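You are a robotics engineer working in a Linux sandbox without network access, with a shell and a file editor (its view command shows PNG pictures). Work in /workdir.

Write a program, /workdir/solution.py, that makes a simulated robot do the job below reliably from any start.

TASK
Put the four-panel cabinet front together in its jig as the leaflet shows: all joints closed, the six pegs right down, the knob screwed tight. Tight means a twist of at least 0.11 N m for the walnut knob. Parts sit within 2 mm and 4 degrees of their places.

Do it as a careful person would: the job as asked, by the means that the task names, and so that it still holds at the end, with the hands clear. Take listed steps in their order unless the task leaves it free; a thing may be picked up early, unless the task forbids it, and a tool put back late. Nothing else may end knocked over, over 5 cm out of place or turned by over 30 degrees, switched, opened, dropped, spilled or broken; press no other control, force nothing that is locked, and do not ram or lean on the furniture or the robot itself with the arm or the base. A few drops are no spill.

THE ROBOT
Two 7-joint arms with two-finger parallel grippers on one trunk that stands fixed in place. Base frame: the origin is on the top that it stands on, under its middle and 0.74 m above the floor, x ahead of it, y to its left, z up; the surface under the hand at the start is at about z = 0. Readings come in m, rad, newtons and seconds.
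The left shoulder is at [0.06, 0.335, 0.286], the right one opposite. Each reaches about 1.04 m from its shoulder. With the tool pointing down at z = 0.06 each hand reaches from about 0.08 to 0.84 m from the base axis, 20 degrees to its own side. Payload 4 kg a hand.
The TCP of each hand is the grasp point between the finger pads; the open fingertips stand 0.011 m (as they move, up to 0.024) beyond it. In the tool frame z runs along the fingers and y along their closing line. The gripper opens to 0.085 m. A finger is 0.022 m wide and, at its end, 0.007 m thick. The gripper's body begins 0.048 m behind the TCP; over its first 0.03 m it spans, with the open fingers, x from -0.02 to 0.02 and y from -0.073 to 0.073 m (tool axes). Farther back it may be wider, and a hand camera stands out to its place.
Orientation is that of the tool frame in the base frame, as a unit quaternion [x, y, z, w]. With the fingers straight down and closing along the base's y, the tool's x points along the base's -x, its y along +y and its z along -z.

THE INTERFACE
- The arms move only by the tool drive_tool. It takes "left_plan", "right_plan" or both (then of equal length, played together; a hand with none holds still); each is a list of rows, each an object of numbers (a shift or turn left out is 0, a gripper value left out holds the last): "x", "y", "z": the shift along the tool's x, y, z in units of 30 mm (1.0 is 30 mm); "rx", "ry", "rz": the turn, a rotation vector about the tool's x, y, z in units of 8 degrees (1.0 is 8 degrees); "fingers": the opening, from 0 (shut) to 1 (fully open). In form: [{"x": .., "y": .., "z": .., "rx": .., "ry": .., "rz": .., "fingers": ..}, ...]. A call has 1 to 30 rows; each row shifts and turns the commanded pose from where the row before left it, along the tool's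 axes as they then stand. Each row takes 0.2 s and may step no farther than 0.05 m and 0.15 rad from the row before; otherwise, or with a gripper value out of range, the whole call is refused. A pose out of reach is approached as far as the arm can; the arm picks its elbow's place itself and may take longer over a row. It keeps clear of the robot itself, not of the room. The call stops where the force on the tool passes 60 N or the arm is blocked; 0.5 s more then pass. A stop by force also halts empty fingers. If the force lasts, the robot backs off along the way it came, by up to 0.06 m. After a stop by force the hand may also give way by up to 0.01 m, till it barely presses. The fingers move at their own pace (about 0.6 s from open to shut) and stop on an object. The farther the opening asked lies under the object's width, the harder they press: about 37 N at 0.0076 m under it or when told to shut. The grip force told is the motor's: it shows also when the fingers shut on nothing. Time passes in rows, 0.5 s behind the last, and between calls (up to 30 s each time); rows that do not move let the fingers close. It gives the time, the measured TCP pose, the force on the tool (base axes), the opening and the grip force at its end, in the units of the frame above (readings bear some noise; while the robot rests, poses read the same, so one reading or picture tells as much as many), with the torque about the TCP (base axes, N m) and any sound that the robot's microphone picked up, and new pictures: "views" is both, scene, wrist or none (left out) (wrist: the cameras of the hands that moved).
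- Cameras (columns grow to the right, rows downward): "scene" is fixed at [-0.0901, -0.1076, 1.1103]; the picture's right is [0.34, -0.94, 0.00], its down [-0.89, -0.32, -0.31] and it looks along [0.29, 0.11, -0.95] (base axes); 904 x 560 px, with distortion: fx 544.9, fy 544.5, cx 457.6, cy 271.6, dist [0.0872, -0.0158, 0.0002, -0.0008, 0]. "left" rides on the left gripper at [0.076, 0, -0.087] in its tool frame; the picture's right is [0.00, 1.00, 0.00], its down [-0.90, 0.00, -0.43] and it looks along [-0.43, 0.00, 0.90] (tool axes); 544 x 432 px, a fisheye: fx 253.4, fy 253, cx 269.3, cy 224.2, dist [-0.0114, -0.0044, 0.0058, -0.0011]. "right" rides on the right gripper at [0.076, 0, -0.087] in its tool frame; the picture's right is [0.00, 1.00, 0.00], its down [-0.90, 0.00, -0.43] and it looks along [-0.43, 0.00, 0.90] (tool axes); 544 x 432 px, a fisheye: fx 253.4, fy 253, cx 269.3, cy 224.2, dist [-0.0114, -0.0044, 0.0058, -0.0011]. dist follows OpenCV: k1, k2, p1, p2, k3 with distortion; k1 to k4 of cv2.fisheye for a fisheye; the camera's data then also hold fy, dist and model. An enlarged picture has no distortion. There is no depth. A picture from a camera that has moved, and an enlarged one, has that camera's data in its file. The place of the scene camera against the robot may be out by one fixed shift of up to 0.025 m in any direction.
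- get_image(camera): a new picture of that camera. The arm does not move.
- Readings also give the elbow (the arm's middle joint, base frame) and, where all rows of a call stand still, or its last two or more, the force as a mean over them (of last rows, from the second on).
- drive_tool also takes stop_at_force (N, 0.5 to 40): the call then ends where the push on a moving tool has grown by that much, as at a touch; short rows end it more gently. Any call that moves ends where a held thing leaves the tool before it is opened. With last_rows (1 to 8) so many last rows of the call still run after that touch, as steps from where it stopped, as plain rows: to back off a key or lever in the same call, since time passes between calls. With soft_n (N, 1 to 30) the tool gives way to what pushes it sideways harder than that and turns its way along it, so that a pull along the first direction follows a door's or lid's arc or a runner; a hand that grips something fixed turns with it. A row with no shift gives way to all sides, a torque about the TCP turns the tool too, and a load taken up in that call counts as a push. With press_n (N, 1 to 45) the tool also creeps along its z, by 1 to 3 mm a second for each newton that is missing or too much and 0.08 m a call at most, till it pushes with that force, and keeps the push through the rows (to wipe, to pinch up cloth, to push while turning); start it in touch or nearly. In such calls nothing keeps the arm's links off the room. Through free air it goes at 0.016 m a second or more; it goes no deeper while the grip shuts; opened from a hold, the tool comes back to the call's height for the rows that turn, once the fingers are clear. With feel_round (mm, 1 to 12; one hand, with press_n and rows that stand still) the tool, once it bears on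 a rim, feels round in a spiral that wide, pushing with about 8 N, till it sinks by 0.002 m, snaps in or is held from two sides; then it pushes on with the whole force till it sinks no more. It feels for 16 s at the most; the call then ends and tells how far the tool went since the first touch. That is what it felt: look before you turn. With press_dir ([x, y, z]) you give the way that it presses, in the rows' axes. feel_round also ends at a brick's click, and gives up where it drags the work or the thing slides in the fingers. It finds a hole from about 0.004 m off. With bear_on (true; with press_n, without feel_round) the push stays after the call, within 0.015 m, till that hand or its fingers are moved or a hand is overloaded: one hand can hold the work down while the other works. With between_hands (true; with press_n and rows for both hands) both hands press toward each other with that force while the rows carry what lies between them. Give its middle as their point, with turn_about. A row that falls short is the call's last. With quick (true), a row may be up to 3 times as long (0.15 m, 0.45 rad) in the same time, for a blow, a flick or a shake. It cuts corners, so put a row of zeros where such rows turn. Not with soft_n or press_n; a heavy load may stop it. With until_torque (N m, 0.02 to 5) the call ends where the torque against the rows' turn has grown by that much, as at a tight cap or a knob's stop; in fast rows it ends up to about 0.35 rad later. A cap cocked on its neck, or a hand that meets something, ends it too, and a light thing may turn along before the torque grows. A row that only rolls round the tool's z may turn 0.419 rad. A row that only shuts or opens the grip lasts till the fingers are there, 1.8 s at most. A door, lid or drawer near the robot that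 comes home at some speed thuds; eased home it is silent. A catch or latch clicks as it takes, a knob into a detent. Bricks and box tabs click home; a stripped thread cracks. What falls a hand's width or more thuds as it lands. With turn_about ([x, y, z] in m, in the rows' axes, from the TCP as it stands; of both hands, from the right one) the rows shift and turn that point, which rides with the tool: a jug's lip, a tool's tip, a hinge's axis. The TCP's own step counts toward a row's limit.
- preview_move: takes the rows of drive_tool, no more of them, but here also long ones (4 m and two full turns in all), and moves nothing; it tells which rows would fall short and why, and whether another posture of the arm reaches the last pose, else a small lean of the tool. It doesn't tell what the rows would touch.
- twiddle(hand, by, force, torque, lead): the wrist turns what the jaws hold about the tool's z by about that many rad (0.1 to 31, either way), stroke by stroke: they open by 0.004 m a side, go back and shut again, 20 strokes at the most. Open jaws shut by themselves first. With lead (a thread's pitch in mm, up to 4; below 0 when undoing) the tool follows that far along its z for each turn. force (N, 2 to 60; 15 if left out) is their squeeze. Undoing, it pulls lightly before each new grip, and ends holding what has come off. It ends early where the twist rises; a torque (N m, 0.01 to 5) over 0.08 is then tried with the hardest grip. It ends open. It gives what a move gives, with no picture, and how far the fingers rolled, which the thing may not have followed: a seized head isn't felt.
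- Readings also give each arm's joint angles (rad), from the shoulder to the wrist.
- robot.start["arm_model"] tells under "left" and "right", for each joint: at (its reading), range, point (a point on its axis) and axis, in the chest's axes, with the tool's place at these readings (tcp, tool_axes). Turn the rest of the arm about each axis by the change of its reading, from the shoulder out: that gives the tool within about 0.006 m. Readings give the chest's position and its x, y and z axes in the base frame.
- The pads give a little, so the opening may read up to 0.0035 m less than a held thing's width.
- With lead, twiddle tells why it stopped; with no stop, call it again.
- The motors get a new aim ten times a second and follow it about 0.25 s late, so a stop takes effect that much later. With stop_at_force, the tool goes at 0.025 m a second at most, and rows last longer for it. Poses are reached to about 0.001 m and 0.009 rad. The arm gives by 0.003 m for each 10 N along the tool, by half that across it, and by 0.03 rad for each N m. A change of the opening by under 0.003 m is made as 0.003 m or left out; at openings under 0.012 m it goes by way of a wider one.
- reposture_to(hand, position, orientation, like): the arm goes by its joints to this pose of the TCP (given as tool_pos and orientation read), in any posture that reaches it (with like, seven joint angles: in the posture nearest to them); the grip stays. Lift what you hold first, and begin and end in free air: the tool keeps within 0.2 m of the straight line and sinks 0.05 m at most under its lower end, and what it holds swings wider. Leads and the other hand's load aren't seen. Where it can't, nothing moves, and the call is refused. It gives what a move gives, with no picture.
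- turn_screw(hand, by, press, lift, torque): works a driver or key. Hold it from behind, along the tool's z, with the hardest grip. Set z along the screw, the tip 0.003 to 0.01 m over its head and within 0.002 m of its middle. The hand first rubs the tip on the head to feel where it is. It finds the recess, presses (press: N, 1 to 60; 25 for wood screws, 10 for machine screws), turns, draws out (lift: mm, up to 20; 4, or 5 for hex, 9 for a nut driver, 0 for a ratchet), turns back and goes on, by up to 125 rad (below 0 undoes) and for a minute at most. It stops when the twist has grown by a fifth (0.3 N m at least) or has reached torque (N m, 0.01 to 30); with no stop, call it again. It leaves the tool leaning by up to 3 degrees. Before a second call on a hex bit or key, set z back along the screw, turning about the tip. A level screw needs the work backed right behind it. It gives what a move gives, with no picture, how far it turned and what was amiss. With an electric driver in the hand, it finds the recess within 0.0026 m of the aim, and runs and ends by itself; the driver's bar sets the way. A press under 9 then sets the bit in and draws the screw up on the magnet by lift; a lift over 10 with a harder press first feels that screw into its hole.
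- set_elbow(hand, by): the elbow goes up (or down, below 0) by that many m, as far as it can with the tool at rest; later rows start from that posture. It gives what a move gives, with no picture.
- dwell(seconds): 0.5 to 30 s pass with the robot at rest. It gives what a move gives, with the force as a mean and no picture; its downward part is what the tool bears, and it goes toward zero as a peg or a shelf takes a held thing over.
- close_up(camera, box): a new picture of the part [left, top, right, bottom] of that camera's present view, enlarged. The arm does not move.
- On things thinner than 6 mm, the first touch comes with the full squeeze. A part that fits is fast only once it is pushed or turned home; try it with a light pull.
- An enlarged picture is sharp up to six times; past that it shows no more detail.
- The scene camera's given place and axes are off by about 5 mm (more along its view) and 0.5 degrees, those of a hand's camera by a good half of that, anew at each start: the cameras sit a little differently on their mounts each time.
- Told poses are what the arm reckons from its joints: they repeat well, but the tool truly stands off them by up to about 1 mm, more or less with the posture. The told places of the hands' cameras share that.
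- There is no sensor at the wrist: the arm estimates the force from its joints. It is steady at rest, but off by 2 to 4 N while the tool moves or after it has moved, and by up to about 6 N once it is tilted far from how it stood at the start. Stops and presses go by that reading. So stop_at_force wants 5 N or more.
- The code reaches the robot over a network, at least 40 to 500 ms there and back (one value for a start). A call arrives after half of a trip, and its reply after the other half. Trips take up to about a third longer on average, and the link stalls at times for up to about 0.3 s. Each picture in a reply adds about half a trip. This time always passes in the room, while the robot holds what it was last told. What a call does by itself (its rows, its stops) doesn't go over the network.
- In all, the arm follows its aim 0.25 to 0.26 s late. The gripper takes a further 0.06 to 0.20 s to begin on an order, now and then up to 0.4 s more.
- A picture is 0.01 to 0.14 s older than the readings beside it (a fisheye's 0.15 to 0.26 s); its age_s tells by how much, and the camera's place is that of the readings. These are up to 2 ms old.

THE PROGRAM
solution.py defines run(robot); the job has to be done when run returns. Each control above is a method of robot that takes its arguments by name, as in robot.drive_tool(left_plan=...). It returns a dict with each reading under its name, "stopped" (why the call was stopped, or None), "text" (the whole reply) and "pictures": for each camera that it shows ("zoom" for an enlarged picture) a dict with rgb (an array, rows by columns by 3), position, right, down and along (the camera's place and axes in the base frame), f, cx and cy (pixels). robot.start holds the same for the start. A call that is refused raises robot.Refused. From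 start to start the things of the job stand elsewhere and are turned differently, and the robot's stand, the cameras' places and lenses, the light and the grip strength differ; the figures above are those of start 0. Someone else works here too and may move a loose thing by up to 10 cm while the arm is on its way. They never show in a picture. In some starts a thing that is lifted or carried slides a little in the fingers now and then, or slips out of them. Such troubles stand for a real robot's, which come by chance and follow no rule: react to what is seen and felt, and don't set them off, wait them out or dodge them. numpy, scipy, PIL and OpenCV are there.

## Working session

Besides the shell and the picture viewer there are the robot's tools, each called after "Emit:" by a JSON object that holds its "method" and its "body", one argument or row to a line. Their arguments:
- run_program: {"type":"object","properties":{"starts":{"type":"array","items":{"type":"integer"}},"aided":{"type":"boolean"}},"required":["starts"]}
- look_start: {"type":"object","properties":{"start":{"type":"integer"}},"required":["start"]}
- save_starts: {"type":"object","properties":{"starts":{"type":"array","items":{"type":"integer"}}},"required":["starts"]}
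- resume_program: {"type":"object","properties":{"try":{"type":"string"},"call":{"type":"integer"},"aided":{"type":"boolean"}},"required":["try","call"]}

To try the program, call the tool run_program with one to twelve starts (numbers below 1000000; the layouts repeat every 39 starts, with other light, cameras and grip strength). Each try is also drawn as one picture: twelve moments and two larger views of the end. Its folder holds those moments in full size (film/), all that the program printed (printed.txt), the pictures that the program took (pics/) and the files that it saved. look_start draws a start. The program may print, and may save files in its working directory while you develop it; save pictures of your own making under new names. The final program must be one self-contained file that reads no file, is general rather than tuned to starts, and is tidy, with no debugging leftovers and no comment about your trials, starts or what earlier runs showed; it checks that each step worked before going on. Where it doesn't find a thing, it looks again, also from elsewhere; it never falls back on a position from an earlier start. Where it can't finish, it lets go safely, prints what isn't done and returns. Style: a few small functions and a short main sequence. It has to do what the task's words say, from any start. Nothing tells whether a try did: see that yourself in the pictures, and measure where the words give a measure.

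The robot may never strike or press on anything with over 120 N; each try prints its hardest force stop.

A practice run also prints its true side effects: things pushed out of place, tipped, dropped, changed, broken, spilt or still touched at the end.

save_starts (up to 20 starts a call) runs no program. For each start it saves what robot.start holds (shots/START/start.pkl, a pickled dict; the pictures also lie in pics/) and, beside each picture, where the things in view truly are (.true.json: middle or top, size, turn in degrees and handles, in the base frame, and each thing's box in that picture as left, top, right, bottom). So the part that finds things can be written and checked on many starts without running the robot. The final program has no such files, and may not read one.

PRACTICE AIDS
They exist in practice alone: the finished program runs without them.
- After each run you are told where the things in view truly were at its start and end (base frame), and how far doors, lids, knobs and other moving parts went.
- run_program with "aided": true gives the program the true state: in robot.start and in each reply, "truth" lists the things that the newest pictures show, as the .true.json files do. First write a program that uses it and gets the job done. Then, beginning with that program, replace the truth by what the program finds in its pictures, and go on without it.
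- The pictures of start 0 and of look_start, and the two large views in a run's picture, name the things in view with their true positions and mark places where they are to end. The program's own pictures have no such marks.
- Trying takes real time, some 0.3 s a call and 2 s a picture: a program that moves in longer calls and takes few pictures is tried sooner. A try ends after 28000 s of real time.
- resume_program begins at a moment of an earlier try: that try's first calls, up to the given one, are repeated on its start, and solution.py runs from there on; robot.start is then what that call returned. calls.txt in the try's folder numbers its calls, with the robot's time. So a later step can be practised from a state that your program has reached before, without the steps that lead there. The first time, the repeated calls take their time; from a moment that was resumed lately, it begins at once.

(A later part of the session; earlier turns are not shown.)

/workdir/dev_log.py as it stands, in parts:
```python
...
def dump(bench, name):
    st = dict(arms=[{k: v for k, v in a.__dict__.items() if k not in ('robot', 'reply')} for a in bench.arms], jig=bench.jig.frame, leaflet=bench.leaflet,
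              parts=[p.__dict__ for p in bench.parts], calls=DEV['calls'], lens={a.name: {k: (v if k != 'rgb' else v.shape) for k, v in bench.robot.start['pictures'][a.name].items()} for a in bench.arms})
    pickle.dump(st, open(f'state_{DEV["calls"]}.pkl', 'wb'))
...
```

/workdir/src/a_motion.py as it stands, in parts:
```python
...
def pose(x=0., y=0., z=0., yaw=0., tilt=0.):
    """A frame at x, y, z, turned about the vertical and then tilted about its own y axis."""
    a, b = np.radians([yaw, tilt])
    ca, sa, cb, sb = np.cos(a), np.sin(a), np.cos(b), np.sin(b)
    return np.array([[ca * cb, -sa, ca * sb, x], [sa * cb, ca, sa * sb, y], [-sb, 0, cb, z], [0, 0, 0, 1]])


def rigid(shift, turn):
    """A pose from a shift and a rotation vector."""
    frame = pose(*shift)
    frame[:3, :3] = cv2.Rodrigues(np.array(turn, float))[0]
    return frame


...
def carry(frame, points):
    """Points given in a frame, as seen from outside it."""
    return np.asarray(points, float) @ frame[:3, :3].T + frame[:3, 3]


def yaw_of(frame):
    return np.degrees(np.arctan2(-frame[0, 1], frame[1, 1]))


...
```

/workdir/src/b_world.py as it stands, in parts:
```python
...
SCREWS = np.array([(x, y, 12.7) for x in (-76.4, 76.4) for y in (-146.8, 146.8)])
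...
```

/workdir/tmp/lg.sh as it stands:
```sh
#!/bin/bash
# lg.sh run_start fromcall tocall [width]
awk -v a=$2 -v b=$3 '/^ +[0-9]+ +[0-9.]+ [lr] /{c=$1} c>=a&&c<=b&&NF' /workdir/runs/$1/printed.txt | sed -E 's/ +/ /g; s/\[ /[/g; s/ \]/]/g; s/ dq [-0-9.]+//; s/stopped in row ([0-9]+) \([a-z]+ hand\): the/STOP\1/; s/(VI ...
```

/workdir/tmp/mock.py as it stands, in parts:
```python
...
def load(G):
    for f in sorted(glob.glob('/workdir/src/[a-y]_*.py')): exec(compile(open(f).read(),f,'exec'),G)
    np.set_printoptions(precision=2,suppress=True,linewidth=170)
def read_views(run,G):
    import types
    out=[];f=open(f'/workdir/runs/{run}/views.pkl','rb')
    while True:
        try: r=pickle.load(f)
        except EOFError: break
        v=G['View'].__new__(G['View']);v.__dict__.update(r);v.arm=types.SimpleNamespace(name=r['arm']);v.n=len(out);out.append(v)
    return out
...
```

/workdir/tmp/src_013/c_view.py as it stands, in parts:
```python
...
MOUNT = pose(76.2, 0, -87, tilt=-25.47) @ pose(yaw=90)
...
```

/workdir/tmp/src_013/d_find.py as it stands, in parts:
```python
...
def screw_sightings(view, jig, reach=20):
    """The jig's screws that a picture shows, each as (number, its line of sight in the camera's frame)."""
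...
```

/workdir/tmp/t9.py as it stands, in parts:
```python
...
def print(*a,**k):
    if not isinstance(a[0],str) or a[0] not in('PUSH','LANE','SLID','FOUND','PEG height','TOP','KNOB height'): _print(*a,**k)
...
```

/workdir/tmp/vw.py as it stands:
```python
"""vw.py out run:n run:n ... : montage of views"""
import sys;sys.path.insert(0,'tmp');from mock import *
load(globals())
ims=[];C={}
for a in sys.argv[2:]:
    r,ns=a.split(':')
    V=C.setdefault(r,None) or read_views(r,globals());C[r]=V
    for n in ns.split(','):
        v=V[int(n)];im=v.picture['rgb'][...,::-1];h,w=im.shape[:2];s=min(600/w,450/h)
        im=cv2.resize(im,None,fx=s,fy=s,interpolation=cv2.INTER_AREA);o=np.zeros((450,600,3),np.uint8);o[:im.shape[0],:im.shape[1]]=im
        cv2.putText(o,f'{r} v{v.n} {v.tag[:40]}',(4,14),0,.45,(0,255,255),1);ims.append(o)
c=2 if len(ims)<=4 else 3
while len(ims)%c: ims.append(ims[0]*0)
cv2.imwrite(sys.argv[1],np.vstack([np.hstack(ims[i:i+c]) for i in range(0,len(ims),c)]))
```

```bash
cd /workdir && cat > tmp/t23.py <<'EOF'
# offline comparison of calibration schemes
import sys,re,os;sys.path.insert(0,'tmp');from mock import *
load(globals())
data=[]
if not os.path.exists('tmp/cal.pkl'):
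  for d in sorted(glob.glob('runs/01[34]_start*')):
    run=d[5:];V=read_views(run,globals());rows={'left':[],'right':[]}
    for l in open(d+'/printed.txt'):
        m=re.match(r'  MEASURE v(\d+) (\S+) .* True moved.* jig \[ *(\S+) +(\S+) *\].* off \[ *(\S+) +(\S+) *\].*tilt 0$',l.rstrip())
        if m and 'check_place' in V[int(m[1])].tag and m[2]!='knob':
            v=V[int(m[1])];e=np.array([float(m[5]),float(m[6])]);p=carry(v.jig,(float(m[3]),float(m[4]),0))
            z={'peg':48}.get(m[2],18+12*(abs(float(m[3]))<130 and abs(float(m[4]))<150));p[2]=z
            if np.abs(e).max()<8: rows[v.arm.name].append((v.tool,carry(inv(v.camera),p),p-np.r_[e,0]))
    for n in rows:
        cal=[v for v in V if v.arm.name==n and 'calibrate' in v.tag][:6]
        S=[(v.tool,*s) for v in cal for s in screw_sightings(v,cal[0].jig)]
        data.append((run,n,cal[0].jig,S,rows[n]))
  pickle.dump(data,open('tmp/cal.pkl','wb'))
data=pickle.load(open('tmp/cal.pkl','rb'))
def fit(jig,sightings,wp,wr,fs=.3,loss='soft_l1',wy=0):
    def misses(guess):
        mount, screws = MOUNT @ rigid(guess[:3], guess[3:6] / 100), carry(jig @ pose(*guess[6:]), SCREWS)
        seen = [(carry(inv(tool @ mount), screws[number]), line) for tool, number, line in sightings]
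        return np.r_[np.ravel([(point - line * point[2] / line[2])[:2] for point, line in seen]), guess[:3]*wp,guess[3:6]*wr, guess[8] * 3,wy*(yaw_of(jig)+guess[9])]
    r=least_squares(misses, np.zeros(10), loss=loss, f_scale=fs);f=r.x
    return MOUNT@rigid(f[:3],f[3:6]/100),jig@pose(*f[6:]),np.sqrt(np.mean(r.fun[:-8]**2))
if __name__=='__main__':
  for a in [(.05,.05),(.1,.6),(.2,1.5),(.3,3),(.2,1.5,.3,'linear'),(.3,3,.3,'linear'),(.5,5,.3,'linear'),(.3,8,.3,'linear'),(.2,1.5,.3,'linear',30)]:
    E=[];T=[];Y=[];R=[]
    for run,n,jig,S,rows in data:
        M,J,res=fit(jig,S,*a);Y.append(yaw_of(J));R.append(res)
        es=[]
        for tool,line,true in rows:
            cam=tool@M;d=cam[:3,:3]@line;p=cam[:3,3]+d*(true[2]-cam[2,3])/d[2];es.append((p-true)[:2]@tool[:2,:2])
        E+=es
        if len(es)>5:T.append(np.mean(es,0))
    E,T=np.array(E),np.array(T)
    print(a,'rms',np.sqrt((E**2).mean(0)),'mean',T.mean(0),'sd',T.std(0),'max',np.abs(T).max(0),'yaw',np.std(Y).round(2),np.abs(Y).max().round(2),'res',np.mean(R).round(2))
EOF
time python3 tmp/t23.py
```

```text
(0.05, 0.05) rms [0.83 0.83] mean [-0.33  0.25] sd [0.44 0.63] max [1.06 2.51] yaw 0.31 1.38 res 0.4
(0.1, 0.6) rms [0.83 0.8 ] mean [-0.34  0.22] sd [0.43 0.59] max [1.07 2.32] yaw 0.27 1.27 res 0.4
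(0.2, 1.5) rms [0.83 0.77] mean [-0.35  0.16] sd [0.42 0.54] max [1.11 1.85] yaw 0.22 1.01 res 0.41
(0.3, 3) rms [0.84 0.76] mean [-0.36  0.1 ] sd [0.43 0.54] max [1.19 1.27] yaw 0.17 0.48 res 0.44
(0.2, 1.5, 0.3, 'linear') rms [0.83 0.76] mean [-0.34  0.17] sd [0.43 0.53] max [1.17 1.42] yaw 0.2 0.86 res 0.4
(0.3, 3, 0.3, 'linear') rms [0.84 0.78] mean [-0.36  0.1 ] sd [0.44 0.56] max [1.26 1.34] yaw 0.17 0.55 res 0.43
(0.5, 5, 0.3, 'linear') rms [0.84 0.8 ] mean [-0.36  0.06] sd [0.44 0.59] max [1.27 1.39] yaw 0.18 0.4 res 0.46
(0.3, 8, 0.3, 'linear') rms [0.86 0.82] mean [-0.38  0.06] sd [0.46 0.61] max [1.37 1.38] yaw 0.19 0.39 res 0.48
(0.2, 1.5, 0.3, 'linear', 30) rms [0.83 0.72] mean [-0.34  0.19] sd [0.43 0.47] max [1.18 1.41] yaw 0.0 0.02 res 0.42
real	0m20.038s
user	0m19.442s
sys	0m0.568s
```

```bash
cd /workdir && cat tmp/tr.sh; for r in 013 014; do tmp/tr.sh $r | cut -c1-170; done
```

```text
#!/bin/bash
# tr.sh run : troubles per start
for d in $(ls -d /workdir/runs/$1_start* | sort -V); do echo "== $(basename $d)"; awk '/^STEP/{s=$0} /trying again|^Not done|^The cab|Error/{if(s!=p)print " [" substr(s,6) "]"; p=s; print "    " substr($0,1,130)}' $d/printed.txt | uniq -c | sed 's/^ *1 //;s/^ *\([0-9]*\) /x\1/'; done
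== 013_start0
x[install call 184 clock 404.2 muntin 57]
xthe muntin caught on its way in; trying again
x[drive_peg call 304 clock 659.4]
xthe peg does not stand in its place; trying again
x3    the peg was not between the fingers; trying again
xNot done, because the peg was not between the fingers. Not fitted: knob, peg, peg, peg, peg, peg, peg.
== 013_start5
x[install call 206 clock 441.6 muntin -57]
xthe muntin caught on its way in; trying again
x[install call 258 clock 557.2 panel -57]
x4    the panel did not go home; trying again
xNot done, because the panel did not go home. Not fitted: knob stile, panel, knob, peg, peg, peg, peg, peg, peg.
== 013_start7
x[install call 204 clock 401.1 muntin -57]
xthe muntin caught on its way in; trying again
x[drive_peg call 304 clock 578.6]
xthe peg does not stand in its place; trying again
xthe peg was not between the fingers; trying again
xthe peg is not where it was thought to be; trying again
xthe peg was not between the fingers; trying again
xNot done, because the peg was not between the fingers. Not fitted: knob, peg, peg, peg, peg, peg, peg.
== 013_start10
x[install call 105 clock 219.5 end rail 114]
xthe end rail was not between the fingers; trying again
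x[install call 137 clock 297.7 end rail -114]
xthe end rail had to be pushed within reach; trying again
x[install call 189 clock 415.1 panel -57]
x4    the panel caught on its way in; trying again
xNot done, because the panel caught on its way in. Not fitted: knob stile, muntin, muntin, panel, panel, panel, knob, peg, peg, peg
== 013_start13
x[install call 82 clock 171.5 middle rail 0]
xthe middle rail slipped out of the fingers; trying again
x[install call 171 clock 349.8 panel -57]
xthe panel slipped out of the fingers; trying again
x[install call 230 clock 472.5 muntin -57]
xthe muntin or something else was in the way of the fingers; trying again
x[install call 260 clock 527.9 panel 57]
xthe panel slipped out of the fingers; trying again
x[drive_peg call 340 clock 678.1]
xthe peg does not stand in its place; trying again
xthe peg is not where it was thought to be; trying again
xthe peg was not between the fingers; trying again
xthe peg is not where it was thought to be; trying again
xNot done, because the peg is not where it was thought to be. Not fitted: knob, peg, peg, peg, peg, peg, peg.
== 013_start14
x[install call 187 clock 402.5 muntin 57]
xthe muntin caught on its way in; trying again
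x[install call 217 clock 471.7 muntin -57]
x2    the muntin caught on its way in; trying again
x[drive_peg call 324 clock 689.0]
xthe peg does not stand in its place; trying again
x3    the peg was not between the fingers; trying again
xNot done, because the peg was not between the fingers. Not fitted: knob, peg, peg, peg, peg, peg, peg.
== 013_start16
x[install call 160 clock 328.4 panel -57]
xthe panel did not go home; trying again
x[install call 217 clock 448.5 muntin -57]
xthe muntin did not go home; trying again
x[install call 276 clock 585.9 panel -57]
xthe right arm cannot change its posture: it found no way there; nothing moved; trying again
x[drive_peg call 374 clock 798.9]
xthe fallen peg slipped out of the fingers; trying again
x[close_up_joints call 489 clock 1199.1 knob stile 0]
xThe cabinet front is together.
== 013_start18
x[install call 205 clock 438.8 muntin -57]
xthe muntin caught on its way in; trying again
xthe muntin is not where it was thought to be; trying again
x[install call 264 clock 570.4 panel -57]
xthe panel was not between the fingers; trying again
== 013_start22
x[install call 157 clock 339.7 panel -57]
xthe panel caught on its way in; trying again
x[install call 192 clock 428.6 muntin 57]
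xthe muntin did not go home; trying again
x[drive_peg call 335 clock 749.8]
xthe peg does not stand in its place; trying again
x3    the peg was not between the fingers; trying again
xNot done, because the peg was not between the fingers. Not fitted: knob, peg, peg, peg, peg, peg.
== 013_start24
x[install call 208 clock 471.8 muntin -57]
x3    the muntin caught on its way in; trying again
x[install call 274 clock 622.2 panel -57]
xthe right arm was stopped on its way: stopped in row 6 (right hand): the held thing left the tool; the commanded pose is now the m
xthe panel is not where it was thought to be; trying again
x[drive_peg call 357 clock 824.9]
xthe peg does not stand in its place; trying again
x3    the peg was not between the fingers; trying again
xNot done, because the peg was not between the fingers. Not fitted: knob, peg, peg, peg, peg, peg.
== 013_start30
x[install call 119 clock 295.0 end rail -114]
xthe end rail was not between the fingers; trying again
x[install call 172 clock 419.9 panel -57]
xthe panel slipped out of the fingers; trying again
x[install call 230 clock 555.2 muntin -57]
x4    the muntin did not go home; trying again
xNot done, because the muntin did not go home. Not fitted: knob stile, muntin, panel, panel, knob, peg, peg, peg, peg, peg, peg.
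== 013_start36
x[install call 250 clock 493.5 panel -57]
xthe panel had to be pushed within reach; trying again
x3    no hand can get at the panel; trying again
xNot done, because no hand can get at the panel. Not fitted: knob stile, panel, knob, peg, peg, peg, peg, peg, peg.
== 014_start1
x[install call 119 clock 252.7 end rail -114]
x2    the end rail caught on its way in; trying again
x[close_up_joints call 458 clock 1112.3 knob stile 0]
xThe cabinet front is together.
== 014_start2
x[install call 135 clock 284.9 panel 57]
xthe panel slipped out of the fingers; trying again
x[install call 169 clock 353.5 panel -57]
xthe panel caught on its way in; trying again
x[install call 254 clock 522.1 panel 57]
x2    the panel slipped out of the fingers; trying again
x[install call 298 clock 603.3 panel -57]
xthe panel slipped out of the fingers; trying again
xthe panel is not in its lane; trying again
xthe panel or something else was in the way of the fingers; trying again
xthe panel caught on its way in; trying again
xNot done, because the panel did not go home. Not fitted: knob stile, panel, knob, peg, peg, peg, peg, peg, peg.
== 014_start3
x[close_up_joints call 440 clock 969.0 knob stile 0]
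xThe cabinet front is together.
== 014_start6
x[close_up_joints call 453 clock 1167.4 knob stile 0]
xThe cabinet front is together.
== 014_start13
x[install call 99 clock 200.8 end rail 114]
xthe end rail was not between the fingers; trying again
x[close_up_joints call 464 clock 1077.3 knob stile 0]
xThe cabinet front is together.
== 014_start23
x[install call 82 clock 164.6 middle rail 0]
xthe middle rail slipped out of the fingers; trying again
x[install call 112 clock 214.7 end rail 114]
x2    the end rail slipped out of the fingers; trying again
x[install call 297 clock 580.3 panel -57]
xthe panel slipped out of the fingers; trying again
x[close_up_joints call 484 clock 1104.8 knob stile 0]
xThe cabinet front is together.
== 014_start24
x[install call 262 clock 593.5 panel -57]
xthe panel or something else was in the way of the fingers; trying again
x[close_up_joints call 457 clock 1215.2 knob stile 0]
xThe cabinet front is together.
== 014_start49
x[install call 120 clock 266.1 end rail -114]
xthe end rail had to be drawn within reach; trying again
x[install call 173 clock 393.3 panel -57]
x2    the panel slipped out of the fingers; trying again
x[install call 293 clock 644.0 panel -57]
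x4    the panel is not where it was thought to be; trying again
xNot done, because the panel is not where it was thought to be. Not fitted: knob stile, panel, knob, peg, peg, peg, peg, peg, peg.
== 014_start57
x[install call 260 clock 509.8 panel -57]
xthe panel had to be drawn within reach; trying again
x[close_up_joints call 456 clock 1044.6 knob stile 0]
xThe cabinet front is together.
== 014_start69
x[install call 118 clock 242.3 end rail -114]
x2    the end rail caught on its way in; trying again
x[install call 230 clock 458.1 muntin -57]
xthe muntin slipped out of the fingers; trying again
x[install call 289 clock 557.3 panel -57]
xthe panel had to be drawn within reach; trying again
x[drive_peg call 405 clock 793.0]
xa peg did not go right down; trying again
xthe peg does not stand in its place; trying again
x2    the fallen peg is not where it was thought to be; trying again
xNot done, because the fallen peg is not where it was thought to be. Not fitted: knob, peg, fallen peg, fallen peg.
== 014_start71
x[install call 220 clock 423.0 muntin -57]
xthe muntin slipped out of the fingers; trying again
x2    the muntin is not where it was thought to be; trying again
xthe muntin caught on its way in; trying again
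xNot done, because the muntin is not where it was thought to be. Not fitted: knob stile, muntin, panel, panel, knob, peg, peg, peg,
== 014_start75
x[install call 115 clock 270.1 end rail -114]
xthe end rail slipped out of the fingers; trying again
x[install call 268 clock 612.6 panel -57]
xthe panel had to be drawn within reach; trying again
x[close_up_joints call 451 clock 1168.7 knob stile 0]
xThe cabinet front is together.
```

```bash
cd /workdir && grep -h "PEG height\|^TOP\|FOUND" runs/014_start{1,3,13,23,57,75}/printed.txt | awk '/FOUND/{printf "\n%s",$0;next}{printf " | %s %.1f",$1,$3}' | cut -c1-110; echo; grep -n "STEP drive_peg" runs/014_start69/printed.txt; tmp/lg.sh 014_start69 405 430 170
```

```text
FOUND [0.95 2.6  0.  ] | PEG -0.1 | TOP 0.3
FOUND [0.8 2.3 0. ] | PEG 0.3 | TOP 0.1
FOUND [0.5  2.15 0.  ] | PEG 0.4 | TOP -0.2
FOUND [ 1.4 -1.   0. ] | PEG 0.6 | TOP 0.4
FOUND [ 0.8 -0.7  0. ] | PEG -0.0 | TOP 0.1
FOUND [ 0.2 -1.6  0. ] | PEG 0.2 | TOP 0.2
FOUND [ 0.19 -1.57 -0.  ] | TOP -1.0
FOUND [-1.    0.65  0.  ] | PEG -0.6 | TOP 0.3
FOUND [-1.9  0.5  0. ] | PEG 0.5 | TOP 0.1
FOUND [-2.2   1.25  0.  ] | PEG -0.3 | TOP 0.2
FOUND [-0.7   0.05  0.  ] | PEG 0.6 | TOP 0.3
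FOUND [-0.7  0.2  0. ] | PEG 0.5 | TOP 0.3
FOUND [0.35 0.35 0.  ] | PEG 1.2 | TOP 0.3
FOUND [-2.67  0.32 -0.  ] | TOP -1.0
FOUND [-0.55 -1.15  0.  ] | PEG -0.1 | TOP 0.2
FOUND [-1.   -1.75  0.  ] | PEG -0.3 | TOP 0.3
FOUND [-0.4 -1.6  0. ] | PEG -0.1 | TOP 0.5
FOUND [ 0.35 -0.85  0.  ] | PEG 0.8 | TOP 0.2
FOUND [-0.1  -1.15  0.  ] | PEG 0.2 | TOP 0.1
FOUND [-0.25 -1.15  0.  ] | PEG -0.4 | TOP 0.3
FOUND [ 0.08 -1.12 -0.  ] | TOP -0.8
FOUND [-2.35 -0.1   0.  ] | PEG -0.0 | TOP -0.5
FOUND [-1.15 -0.4   0.  ] | PEG -0.0 | TOP -0.7
FOUND [-1.45 -0.25  0.  ] | PEG 0.3 | TOP -0.1
FOUND [-0.1  -0.25  0.  ] | PEG -0.3 | TOP -0.6
FOUND [-0.1 -0.1  0. ] | PEG -0.1 | TOP -0.7
FOUND [-1.75 -0.85  0.  ] | PEG -0.0 | TOP -0.3
FOUND [ 0.09 -1.74  0.  ] | TOP -1.6
FOUND [ 0.2 -1.6  0. ] | PEG -1.3 | TOP 0.5
FOUND [ 0.35 -1.75  0.  ] | PEG 0.4 | TOP 0.8
FOUND [ 1.4 -1.3  0. ] | PEG -0.6 | TOP 0.2
FOUND [ 1.55 -0.55  0.  ] | PEG 0.4 | TOP 0.7
FOUND [ 0.5 -0.1  0. ] | PEG -0.4 | TOP 0.6
FOUND [0.35 0.05 0.  ] | PEG -1.1 | TOP 0.6
FOUND [ 0.55 -0.8  -0.  ] | TOP -0.4
FOUND [-1.  -1.3  0. ] | PEG 0.1 | TOP -0.1
FOUND [-0.85 -1.    0.  ] | PEG -0.4 | TOP -0.0
FOUND [ 0.35 -2.5   0.  ] | PEG -0.1 | TOP -0.0
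FOUND [ 0.5  -0.25  0.  ] | PEG 0.1 | TOP -0.1
FOUND [-0.25 -0.25  0.  ] | PEG 1.5 | TOP -0.2
FOUND [-1.15 -0.85  0.  ] | PEG 0.3 | TOP -0.0
FOUND [ 0.01 -0.89 -0.  ] | TOP -1.5

448:STEP drive_peg call 349 clock 674.4
474:STEP drive_peg call 368 clock 713.7
499:STEP drive_peg call 386 clock 749.4
525:STEP drive_peg call 405 clock 793.0
 405 793.0 l let_go press_dow n 4 to [417.7 114. 179.8] err [-0.41 0.22 0.] [-4. 1. -0.] w 85.2 F [0.1 -2. 0.5] 
STEP drive_peg call 405 clock 793.0
 406 796.3 l move park n13 to [380. 560. 400.] err [0.3 1.4 -0.8] [-2. 4. -1.] w 85.2 F [-0.1 -1. -1.3] 
 407 799.3 r move travel n 8 to [440.5 -345.3 158.9] err [-0.23 -0.05 -0.75] [-2. -4. 2.] w 85.2 F [3. 0.5 -0.9] 
 VIEW 76 check_place
 MEASURE v76 peg True moved [-0.22 -9.3] 0.0 jig [131. -355.66] 80.3 | draw peg off [-0.69 -2.56] -158.0 z [0.008, 0.05] tilt 0
 409 800.4 r come_down take n 2 to [440.3 -354.6 84.9] err [-0.61 -0.54 -0.25] [-2. 2. 4.] w 18.4 F [0.7 -0.3 0.2] 
 410 802.2 r feel come_down n 6 to [440.3 -354.6 58.9] err [-0.31 -1.24 0.05] [-2. 0. 4.] w 18.4 F [0.6 0. -1.5] 
 411 803.1 r fingers 0.0 err [-0.31 -1.24 0.15] w 8.0 F [0.6 -0.4 -1.8] 
 412 805.5 r go bring n 5 to [440.3 -354.6 158.9] err [-0.11 -0.24 -0.55] [-2. 0. -6.] w 8.0 F [1.8 0.7 -0.5] 
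 413 809.6 r move travel n14 to [289.9 115.9 164.9] err [-0.46 0.14 0.75] [2. -3. 0.] w 8.0 F [0.7 0.2 -0.9] 
 VIEW 77 bring_over
FOUND [-3.1 -1.3 0.]
 415 811.0 r go lower_ont n 3 to [286.8 114.6 90.9] err [-0.26 -0.86 0.25] [2. 4. 0.] w 8.0 F [3.1 0.6 -0.4] 
 416 814.1 r feel lower_ont n19 to [286.8 114.6 63.9] err [0.44 0.14 18.85] [5. -1. -2.] w 8.0 F [2.3 0.7 0.1] STOP13 force on the tool change
PEG height 17.854850952868688
 TEXT 822.3 right joints allow a turn about the tool's z of: [3.84, -4.014] | the right tool went since the first touch: [-0.0064, -0.0005, -0.0067] | stopped in row 3 (r
 417 822.3 r set_peg drive_peg n 3 to [287.2 114.7 82.8] err [-6.6 -0.7 -6.8] [-9. 4. 0.] w 8.0 F [2. 0.7 0.4] stopped in row 3 (right hand): it sank and bears again, or 
PEG height 11.05485095286869
 418 824.7 r let_go set_peg n 4 to [280.8 114.3 176.] err [0.52 -0.08 0.1] [-0. -0. -3.] w 85.2 F [0.7 2.2 -1.4] 
 419 825.5 r move travel n 1 to [286.8 114.6 197.6] err [-0.16 0.44 -0.43] [0. -0. 2.] w 85.2 F [-0.2 2.3 -3.2] 
 VIEW 78 press_down
 421 827.1 r come_down press_dow n 2 to [286.8 114.6 123.6] err [-0.06 -0.16 0.27] [4. -2. 4.] w 0.0 F [1.6 1.5 -1.6] 
 422 828.9 r feel come_down n 6 to [286.8 114.6 97.6] err [0.14 0.04 -0.23] [1. -2. -4.] w 0.0 F [1. 0.8 0.4] 
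 423 831.5 r feel press_dow n17 to [286.8 114.6 65.6] err [1.94 2.94 26.07] [10. -6. -4.] w 0.0 F [2.1 0.1 2.4] STOP10 force on the tool change
TOP peg 12.071826799728044
 424 833.5 r let_go press_dow n 4 to [288.3 116.7 191.7] err [-0.78 -0.05 -0.99] [2. 4. 0.] w 85.2 F [0.9 0.4 -1.4] 
 425 835.6 r move travel n 4 to [251. 2. 139.1] err [-0.79 0.65 -0.63] [4. -1. -2.] w 85.2 F [0.6 0.9 -2.2] 
 426 836.6 r come_down push_home n 2 to [251. -0.3 65.1] err [-0.46 -0.35 -1.23] [-6. 3. 1.] w 0.0 F [2.3 0.7 -1.6] 
 427 838.4 r feel come_down n 6 to [251. -0.3 39.1] err [-0.26 -0.35 -0.93] [-4. 1. 1.] w 0.0 F [2.4 1.2 -0.9] 
 428 840.5 r feel push_home n 7 to [270.8 0.1 39.1] err [-14.66 0.07 -0.53] [-1. 7. 1.] w 0.0 F [-0.9 1.3 -1.2] STOP7 force on the tool changed
PUSH knob stile reached 1.16
 429 842.2 r push_home close_up_ n 5 to [286.9 -0.3 139.1] err [-1.22 -1.18 1.07] [2. -13. -1.] w 85.2 F [0. 0.2 -0.6] 
 VIEW 79 short_of_home
REAR knob stile 33.7 3.9 34
 TRUE knob stile [0.285, 0.001, 0.026] 90.0 x-home 1.3
a peg did not go right down; trying again
```

```bash
cd /workdir && tmp/lg.sh 014_start24 262 292 170
```

```text
 263 599.8 r move park n16 to [380. -417.8 400.] err [-0.6 0.21 -1.2] [-0. 3. 3.] w 85.1 F [-0.1 0.4 0.3] 
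 264 607.1 l move travel n28 to [185.4 -271.1 119.8] err [-0.67 0.82 2.33] [-3. 0. -3.] w 85.1 F [2. -0.8 -1.7] 
 VIEW 55 check_place
 MEASURE v55 panel True moved [-4.29 -3.85] 1.1 jig [-130.48 -345.75] 89.4 | raised panel off [-0.29 1.15] -179.9 z [0.0, 0.019] tilt 0
 SHORT left hand out of reach, approached as far as the arm can: row 2 (row 2: the arm would meet the robot's body; short by 0.007 m and 0.0 rad) | left joints allow a tu
 266 609.9 l come_down take n 2 to [179.3 -306.2 52.7] err [-0.46 2.51 6.5] [2. 1. 2.] w 62.3 F [1.5 -0.1 -1.4] 
 267 613.1 l let_go clear_han n 4 to [179.3 -272.5 152.3] err [-0.81 0.44 -0.82] [-3. -0. -1.] w 85.1 F [2.9 -0.6 0.3] 
the panel or something else was in the way of the fingers; trying again
 268 620.8 l move park n29 to [380. 560. 400.] err [2.2 -0.7 0.3] [4. 2. -4.] w 85.1 F [0.2 0.1 0.6] 
 269 624.2 r move travel n12 to [178.7 -266.7 253.] err [0.19 0.45 -0.2] [-1. -4. 0.] w 85.1 F [-0.7 1.3 -0.4] 
 VIEW 56 look_at
 271 629.3 r REPOSTURE [0.06 -0.4 -0.25 2.32 -0.1 1.21 -1.82] -> [0.5 -0.44 0. 2.06 0.01 1.52 -2.07] got [0.44 -0.44 -0.02 2.06 -0.01 1.52 -2.03] 
 272 633.2 r REPOSTURE [0.44 -0.44 -0.02 2.06 -0.01 1.52 -2.03] -> [1.56 0.54 0.5 2.14 0.16 1.33 -2.72] got [1.55 0.55 0.5 2.14 0.17 1.33 -2.72] 
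 273 650.4 r REPOSTURE [1.55 0.55 0.5 2.14 0.17 1.33 -2.72] -> [0.84 0.83 -0.49 2.15 0.52 1.26 2.88] got [0.8 0.84 -0.54 2.15 0.54 1.27 2.85] 
 274 652.3 r move travel n 1 to [183.6 -242.6 96.3] err [-0.88 -0.08 0.27] [2. 1. -2.] w 85.1 F [0.2 3.4 -1.5] 
 VIEW 57 check_place
 MEASURE v57 panel True moved [-1.54 3.18] 1.4 jig [-130.74 -344.72] 89.7 | raised panel off [-0.54 2.18] -179.6 z [0.0, 0.019] tilt 0
 276 654.5 r come_down take n 2 to [178.9 -297.7 50.8] err [-0.33 -0.41 0.43] [-6. -7. 3.] w 63.3 F [1. 3.4 -1.3] 
 277 656.7 r feel come_down n 6 to [178.9 -297.7 24.8] err [-0.03 -0.51 0.03] [-2. 1. 4.] w 63.3 F [1.3 2.9 -0.5] 
 278 658.5 r fingers 0.0 err [-0.13 -0.21 0.23] w 52.4 F [1.1 3. -0.1] 
 279 660.5 r go bring n 5 to [179.6 -239.4 96.3] err [-0.35 -0.52 0.07] [-0. 2. 2.] w 52.4 F [1.3 3.6 -2.5] 
 280 664.3 r move travel n14 to [253.5 3. 96.3] err [0.31 0.85 -0.73] [-3. -1. -1.] w 52.4 F [0.8 2.3 -1.3] 
 281 666.1 r go set_down n 4 to [195.2 3. 46.8] err [-0.58 -0.85 -0.67] [-4. -1. 2.] w 52.4 F [-1.3 1.1 -0.8] 
 282 668.1 r feel set_down n 5 to [195.2 3. 24.8] err [0.12 0.15 0.33] [-2. -1. 1.] w 52.4 F [-1.1 0. 0.9] 
 283 670.5 r let_go set_down n 4 to [253.5 3. 96.3] err [0.41 -0.55 -0.33] [0. -1. -0.] w 85.1 F [0.6 1.2 -0.8] 
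 284 677.0 r move travel n28 to [151. 3. 124.] err [0.75 0.05 -0.07] [2. 2. -4.] w 85.1 F [-0.6 0.1 0.1] 
 VIEW 58 check_place
 MEASURE v58 panel True moved [-1.5 0.3] 0.2 jig [-161.5 0.29] 0.6 | raised panel off [-0.45 0.35] -179.8 z [0.0, 0.019] tilt 0
 286 679.1 r come_down take n 2 to [149.5 3.3 50.] err [-0.15 -0.05 0.13] [-0. 2. 4.] w 62.3 F [-0.7 0.2 -0.2] 
 287 681.3 r feel come_down n 6 to [149.5 3.3 24.] err [0.15 -0.35 0.03] [2. 2. 2.] w 62.3 F [-1. 1.2 0.4] 
 288 683.3 r fingers 0.0 err [-0.25 0.15 0.33] w 52.4 F [-1. 1. 0.4] 
 289 685.4 r go bring n 5 to [149.5 3.3 124.] err [-0.05 0.05 0.63] [2. 2. 4.] w 52.4 F [0.1 0.5 -0.1] 
 290 688.9 r move travel n13 to [245.7 -54.5 136.] err [-0.24 -0.54 0.63] [-0. -3. -0.] w 52.4 F [-0.2 1.8 -0.4] 
 291 690.8 r go set_down n 4 to [245.7 -54.5 58.] err [-0.24 -0.14 -0.17] [-0. -3. -2.] w 52.4 F [0.1 0.9 -1.1] 
 292 692.8 r feel set_down n 5 to [245.7 -54.5 36.] err [-0.04 0.26 0.43] [-1. -1. -2.] w 52.4 F [0.8 1.1 0.5] 
```

```bash
cd /workdir && tmp/lg.sh 014_start69 431 470 150 | grep -v " move \|come_down\|let_go" ; python3 tmp/vw.py tmp/a.jpg 014_start69:78,79,80,81,82,83
```

```text
 VIEW 80 press_down
 435 851.8 r feel press_dow n16 to [286.8 114.6 65.6] err [-0.66 0.04 0.87] [0. -4. 0.] w 0.0 F [-0.2 1.5 1.2] 
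TOP peg -13.12817320027196
the peg does not stand in its place; trying again
 VIEW 81 look_at
 VIEW 82 look_at
 MEASURE v82 peg False moved [0. 0.] 0.0 jig [122.78 -414.31] 80.3 | draw peg off [-0.19 -22.17] -167.0 z [0.008, 0.05] tilt 5
 MEASURE v82 peg False moved [0. 0.] 0.0 jig [128.69 -379.81] 80.3 | draw peg off [5.88 12.3] -167.0 z [0.008, 0.05] tilt 5
 MEASURE v82 peg False moved [0. 0.] 0.0 jig [134.59 -345.32] 80.3 | draw peg off [11.96 46.77] -167.0 z [0.008, 0.05] tilt 5
 MEASURE v82 peg False moved [0. 0.] 0.0 jig [140.5 -310.82] 80.3 | draw peg off [18.04 81.23] -167.0 z [0.008, 0.05] tilt 5
 MEASURE v82 peg True moved [2.61 11.93] 0.0 jig [148.96 -264.38] 80.3 | draw peg off [26.73 127.63] -167.0 z [0.008, 0.05] tilt 5
 MEASURE v82 peg False moved [0. 0.] 0.0 jig [152.31 -241.82] 80.3 | draw peg off [46.19 -128.83] 179.0 z [0.014, 0.056] tilt 0
 VIEW 83 check_place
 MEASURE v83 fallen peg False moved [0. 0.] 0.0 jig [136.28 -73.07] 96.3 | draw peg off [31. 40.] -165.0 z [0.014, 0.056] tilt 0
the fallen peg is not where it was thought to be; trying again
 VIEW 84 look_at
 VIEW 85 check_place
 MEASURE v85 fallen peg False moved [0. 0.] 0.0 jig [-46.72 -73.98] 84.3 | draw peg off [-152. 40.] -177.0 z [0.014, 0.056] tilt 0
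the fallen peg is not where it was thought to be; trying again
 VIEW 86 look_at
 VIEW 87 check_place
 MEASURE v87 fallen peg False moved [0. 0.] 0.0 jig [133.48 -115.08] 96.3 | draw peg off [28. -2.] -165.0 z [0.014, 0.056] tilt 0
Not done, because the fallen peg is not where it was thought to be. Not fitted: knob, peg, fallen peg, fallen peg.
END clock 874.0 calls 450 cpu 31.492464568
```

View /workdir/tmp/a.jpg

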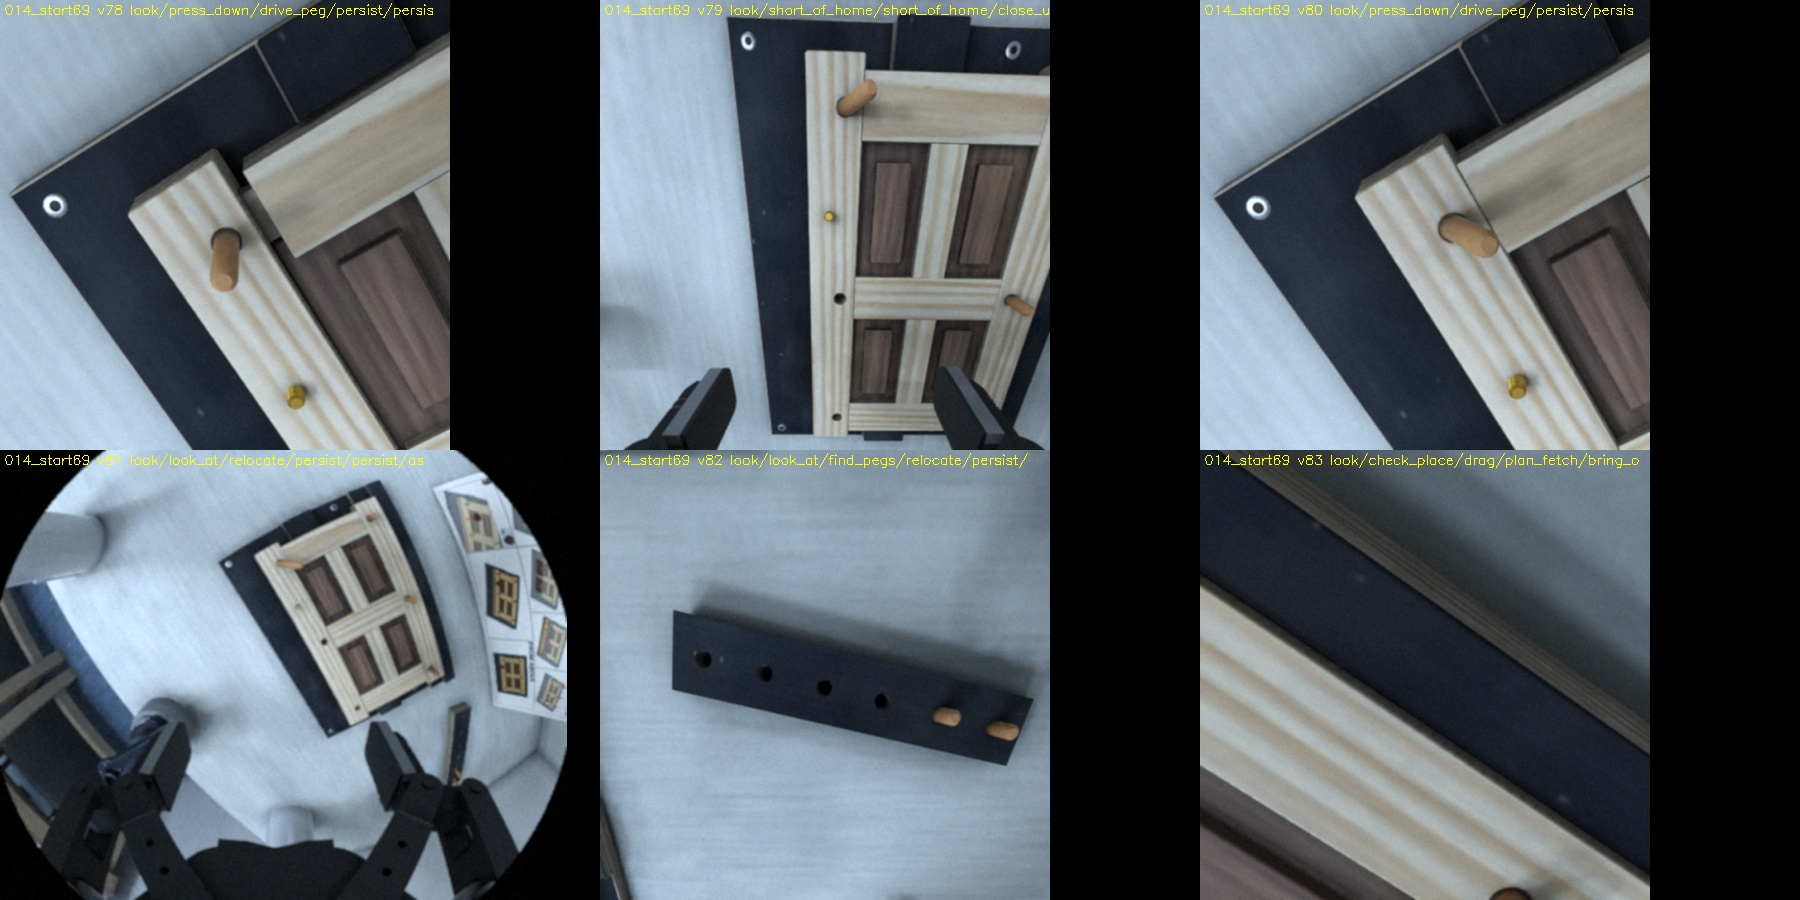

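```bash
cd /workdir && grep -h "KNOB height\|TOP knob" runs/01[34]_start*/printed.txt | awk '{printf "%s %.1f %s| ",$1,$3,substr($0,32,22)} /TOP/{print ""}' | cut -c1-170; tmp/lg.sh 014_start2 298 372 150 | grep -v " move \|come_down\|let_go\| go " | tail -52
```

```text
KNOB 5.7 | KNOB 2.5 | KNOB 1.0 | KNOB -0.0 665 the twist at the w| TOP -0.6 | 
KNOB 6.7 | KNOB 4.9 | KNOB 2.9 | KNOB 1.7 the twist at the wrist| TOP -1.0 | 
KNOB 6.1 | KNOB 4.3 | KNOB 3.2 | KNOB 3.2 the twist at the wrist| TOP -0.8 | 
KNOB 6.6 | KNOB 3.8 | KNOB 3.9 | KNOB 3.2 he twist at the wrist | TOP -1.6 | 
KNOB 6.2 | KNOB 3.9 | KNOB 0.8 | KNOB -0.1 2 the twist at the wri| TOP -0.9 | 
KNOB 6.2 | KNOB 3.8 | KNOB 1.2 | KNOB -0.4 5 the twist at the wri| TOP -1.0 | 
KNOB 6.3 | KNOB 4.3 | KNOB 2.5 | KNOB 3.0 he twist at the wrist | TOP -0.4 | 
KNOB 6.2 | KNOB 4.1 | KNOB 3.5 | KNOB 3.1 he twist at the wrist | TOP -0.9 | 
KNOB 6.3 | KNOB 5.2 | KNOB 4.1 | KNOB 4.3 he twist at the wrist | TOP -1.5 | 
 VIEW 60 check_place
 MEASURE v60 panel True moved [-2.43 -1.74] 0.0 jig [-103.26 -243.14] 112.1 | raised panel off [0.57 -0.74] -180.0 z [0.0, 0.019] tilt 0
 303 614.7 r fingers 0.0 err [-0.3 0.33 0.35] w 52.3 F [-2. 2.7 -1.3] 
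the panel slipped out of the fingers; trying again
 VIEW 61 look_at
 VIEW 62 check_place
 MEASURE v62 panel True moved [-1. 0.75] 1.6 jig [-86.75 -285.63] 113.8 | raised panel off [0. -0.25] 179.6 z [0.0, 0.019] tilt 0
 312 629.0 r fingers 0.0 err [-0.37 -0.32 0.7] w 52.3 F [-1.2 1.4 -0.2] 
 316 640.9 r feel set_down n 5 to [246.2 -146. 38.7] err [-0.34 -0.38 0.6] [-1. -2. 1.] w 52.3 F [1.6 0. 4.8] 
 VIEW 63 check_place
 MEASURE v63 panel True moved [-0.6 -1.5] 0.0 jig [-65.6 -58.5] 90.0 | raised panel off [-0.38 -0.17] -0.1 z [0.012, 0.031] tilt 0
 322 651.1 r fingers 0.0 err [-0.37 0.87 -0.07] w 52.6 F [1. 0.8 3.4] 
 323 656.4 r feel slide_in n23 to [256. -127.5 36.] err [-0.08 0.89 0.03] [1. 4. 0.] w 52.6 F [-1.9 1.9 -0.4] 
 324 657.6 r fingers 56.6 err [-0.08 0.79 0.03] w 57.3 F [-1.9 1.8 -0.7] 
 325 660.4 r feel slide_in n 8 to [295. -126.6 36.] err [-3.48 1.2 -0.57] [3. 8. -3.] w 58.5 F [-8. 1.8 2.3] 
SLID panel [-19.77 -55.74 11.35]
 330 669.3 r feel push_home n12 to [281.7 -149.6 40.9] err [-33.86 1.15 1.2] [1. 10. 2.] w 0.0 F [-0.7 0.8 5.8] STOP5 force on the tool changed
PUSH panel reached -34.65
 331 671.1 r push_home close_up_ n 5 to [278.6 -134.2 139.3] err [0.04 -0.85 -0.48] [2. -3. 0.] w 85.0 F [-1.3 0.5 1.3] 
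 VIEW 64 short_of_home
REAR panel 1.8 -33.45 36
the panel is not in its lane; trying again
 VIEW 65 look_at
 VIEW 66 check_place
 MEASURE v66 panel True moved [-0.17 0.3] 1.0 jig [-26.4 -54.95] 77.1 | raised panel off [-0.17 0.3] 0.0 z [0.012, 0.032] tilt 1
 339 683.7 r fingers 0.0 err [-0.52 -0.08 0.33] w 52.3 F [-0.2 -0.3 1.6] 
 343 689.7 r feel set_down n 5 to [246.3 -126.7 36.] err [-0.08 0.67 0.03] [0. -0. 3.] w 52.3 F [-0.8 1.6 4.4] 
 VIEW 67 check_place
 MEASURE v67 panel True moved [0.17 0.3] 0.3 jig [-64.83 -56.7] 90.3 | raised panel off [0.39 -0.37] 0.1 z [0.012, 0.031] tilt 0
 348 696.9 r fingers 0.0 err [-0.02 0.57 0.83] w 52.6 F [-0.3 1.5 1.3] 
 349 702.0 r feel slide_in n22 to [256. -127.5 36.] err [-0.08 -0.01 0.53] [0. -0. 6.] w 52.6 F [-0.6 1.3 -0.1] 
 350 703.1 r fingers 56.6 err [-0.08 -0.01 0.53] w 57.3 F [-0.9 1.3 -0.1] 
 351 705.9 r feel slide_in n 8 to [295. -126.6 36.] err [-3.58 0.5 -0.47] [3. 14. -8.] w 58.5 F [-6.8 4.6 2.1] 
SLID panel [-20.16 -56.44 11.46]
 353 711.2 r REPOSTURE [0.38 0.6 -0.43 2.29 0.63 0.38 0.21] -> [0.19 -0.28 -0.82 1.55 0.7 1.09 -0.02] got [0.19 -0.28 -0.81 1.54 0.69 1.09 -0.02] 
 354 713.7 r REPOSTURE [0.19 -0.28 -0.81 1.54 0.69 1.09 -0.02] -> [0.55 0.35 -0.49 2.15 0.35 0.89 0.29] got [0.55 0.35 -0.49 2.15 0.35 0.89 0.29] 
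the panel or something else was in the way of the fingers; trying again
 VIEW 68 look_at
 VIEW 69 check_place
 MEASURE v69 panel True moved [0.03 0.26] 0.9 jig [-26.2 -54.99] 77.0 | raised panel off [0.03 0.26] -0.1 z [0.012, 0.031] tilt 0
 365 731.9 r fingers 0.0 err [-0.18 0.07 -0.27] w 52.3 F [-1.2 0.6 0.4] 
 369 739.3 r feel set_down n 5 to [246.3 -126.7 36.] err [0.32 0.67 0.53] [1. 1. 1.] w 52.3 F [-0.3 2.3 0.1] 
 VIEW 70 check_place
 MEASURE v70 panel True moved [0.4 0.7] 0.0 jig [-64.6 -56.3] 90.0 | raised panel off [-0.38 0.03] -0.1 z [0.012, 0.031] tilt 0
```

```bash
cd /workdir && for s in 1 69; do grep -B3 "SLID end rail" runs/014_start$s/printed.txt | grep "SLID\|slide_in " | grep -v let_go | cut -c1-150; done; grep -h "SLID \(middle\|knob\|plain\)" runs/014_start*/printed.txt | sort | awk '{printf "%s; ",$0}' | sed 's/SLID //g;s/  */ /g'
```

```text
   117  250.1 l feel      slide_in  n16 to [361.8 115.   47.2] err [-8.06 -0.11 -0.  ] [-4. 14. -1.] dq 0.02 w 32.1 F [0.1 0.7 1.9] stopped in row 16 
SLID end rail [ 42.45 113.71  12.  ]
   136  296.1 r feel      slide_in  n14 to [ 363.2 -110.5   47.2] err [-21.66  -0.46   0.4 ] [-6. 14.  4.] dq 0.04 w 32.1 F [-0.3 -0.2 -1.2] stopped i
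SLID end rail [  28.84 -114.6    12.4 ]
   142  307.9 r feel      slide_in  n17 to [ 363.2 -110.5   47.2] err [-22.26  -0.86   0.2 ] [-4. 14.  2.] dq 0.05 w 32.1 F [-2.3  1.2  0.1] stopped i
SLID end rail [  28.24 -114.92   12.2 ]
   148  320.2 r feel      slide_in  n17 to [ 363.2 -110.5   47.2] err [-8.86  0.24  0.5 ] [-2.  6.  2.] dq 0.02 w 32.1 F [-2.6 -0.1  0.6] stopped in r
SLID end rail [  41.93 -113.8    12.5 ]
   116  239.8 l feel      slide_in  n15 to [362.7 115.5  47.2] err [-9.36  0.11  0.6 ] [ 6. 10. -1.] dq 0.03 w 32.0 F [-15.9  -2.6   4.3] 
SLID end rail [ 41.29 114.27  12.6 ]
   136  280.7 r feel      slide_in  n15 to [ 364.8 -111.6   47.2] err [-25.57  -0.26   0.8 ] [-0.  8.  4.] dq 0.06 w 32.0 F [-0.3  0.9 -1.5] stopped i
SLID end rail [  25.15 -113.64   12.8 ]
   142  290.9 r feel      slide_in  n16 to [ 364.8 -111.6   47.2] err [-24.87  -0.96   0.6 ] [-4.  6. -4.] dq 0.06 w 32.0 F [ 1.2  1.3 -1.7] stopped i
SLID end rail [  25.9 -114.5   12.6]
   148  301.0 r feel      slide_in  n16 to [ 364.8 -111.6   47.2] err [-11.37  -0.56   0.4 ] [-2.  6. -2.] dq 0.03 w 32.0 F [ 1.4  1.4 -0.6] stopped i
SLID end rail [  39.4  -114.35   12.4 ]
knob stile [-49.43 0.56 12.23]; knob stile [-49.61 0.13 11.14]; knob stile [-49.62 0.34 11.57]; knob stile [-49.75 -0.13 12.04]; knob stile [-50.09 0.42 11.09]; knob stile [-50.11 0.02 11.77]; knob stile [-50.15 -0.08 12.33]; knob stile [-50.45 0.19 12.35]; knob stile [-50.46 -0.28 11.58]; middle rail [41.12 0.13 11.7 ]; middle rail [41.17 0.63 11.9 ]; middle rail [41.47 0.73 11.8 ]; middle rail [41.55 0.15 12.1 ]; middle rail [41.69 -0.59 12.4 ]; middle rail [41.86 -0.05 12.1 ]; middle rail [41.96 -0.01 12.19]; middle rail [42.04 -0.72 12.3 ]; middle rail [42.22 0.95 12. ]; middle rail [42.52 0.46 11.5 ]; middle rail [42.76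 0.49 12.5 ]; middle rail [43. 0.63 12. ]; plain stile [91.89 0.48 13. ]; plain stile [91.89 0.8 12.4 ]; plain stile [92.05 0.27 12.5 ]; plain stile [92.06 -0.06 12.5 ]; plain stile [92.17 0.05 12.2 ]; plain stile [92.18 0.64 12.5 ]; plain stile [92.21 -1.24 12.5 ]; plain stile [92.31 -0.1 12.3 ]; plain stile [92.39 -0.2 12.6 ]; plain stile [92.46 0.82 12.19]; plain stile [92.53 0.6 12.8 ]; plain stile [92.77 0.47 12.6 ]; 
```

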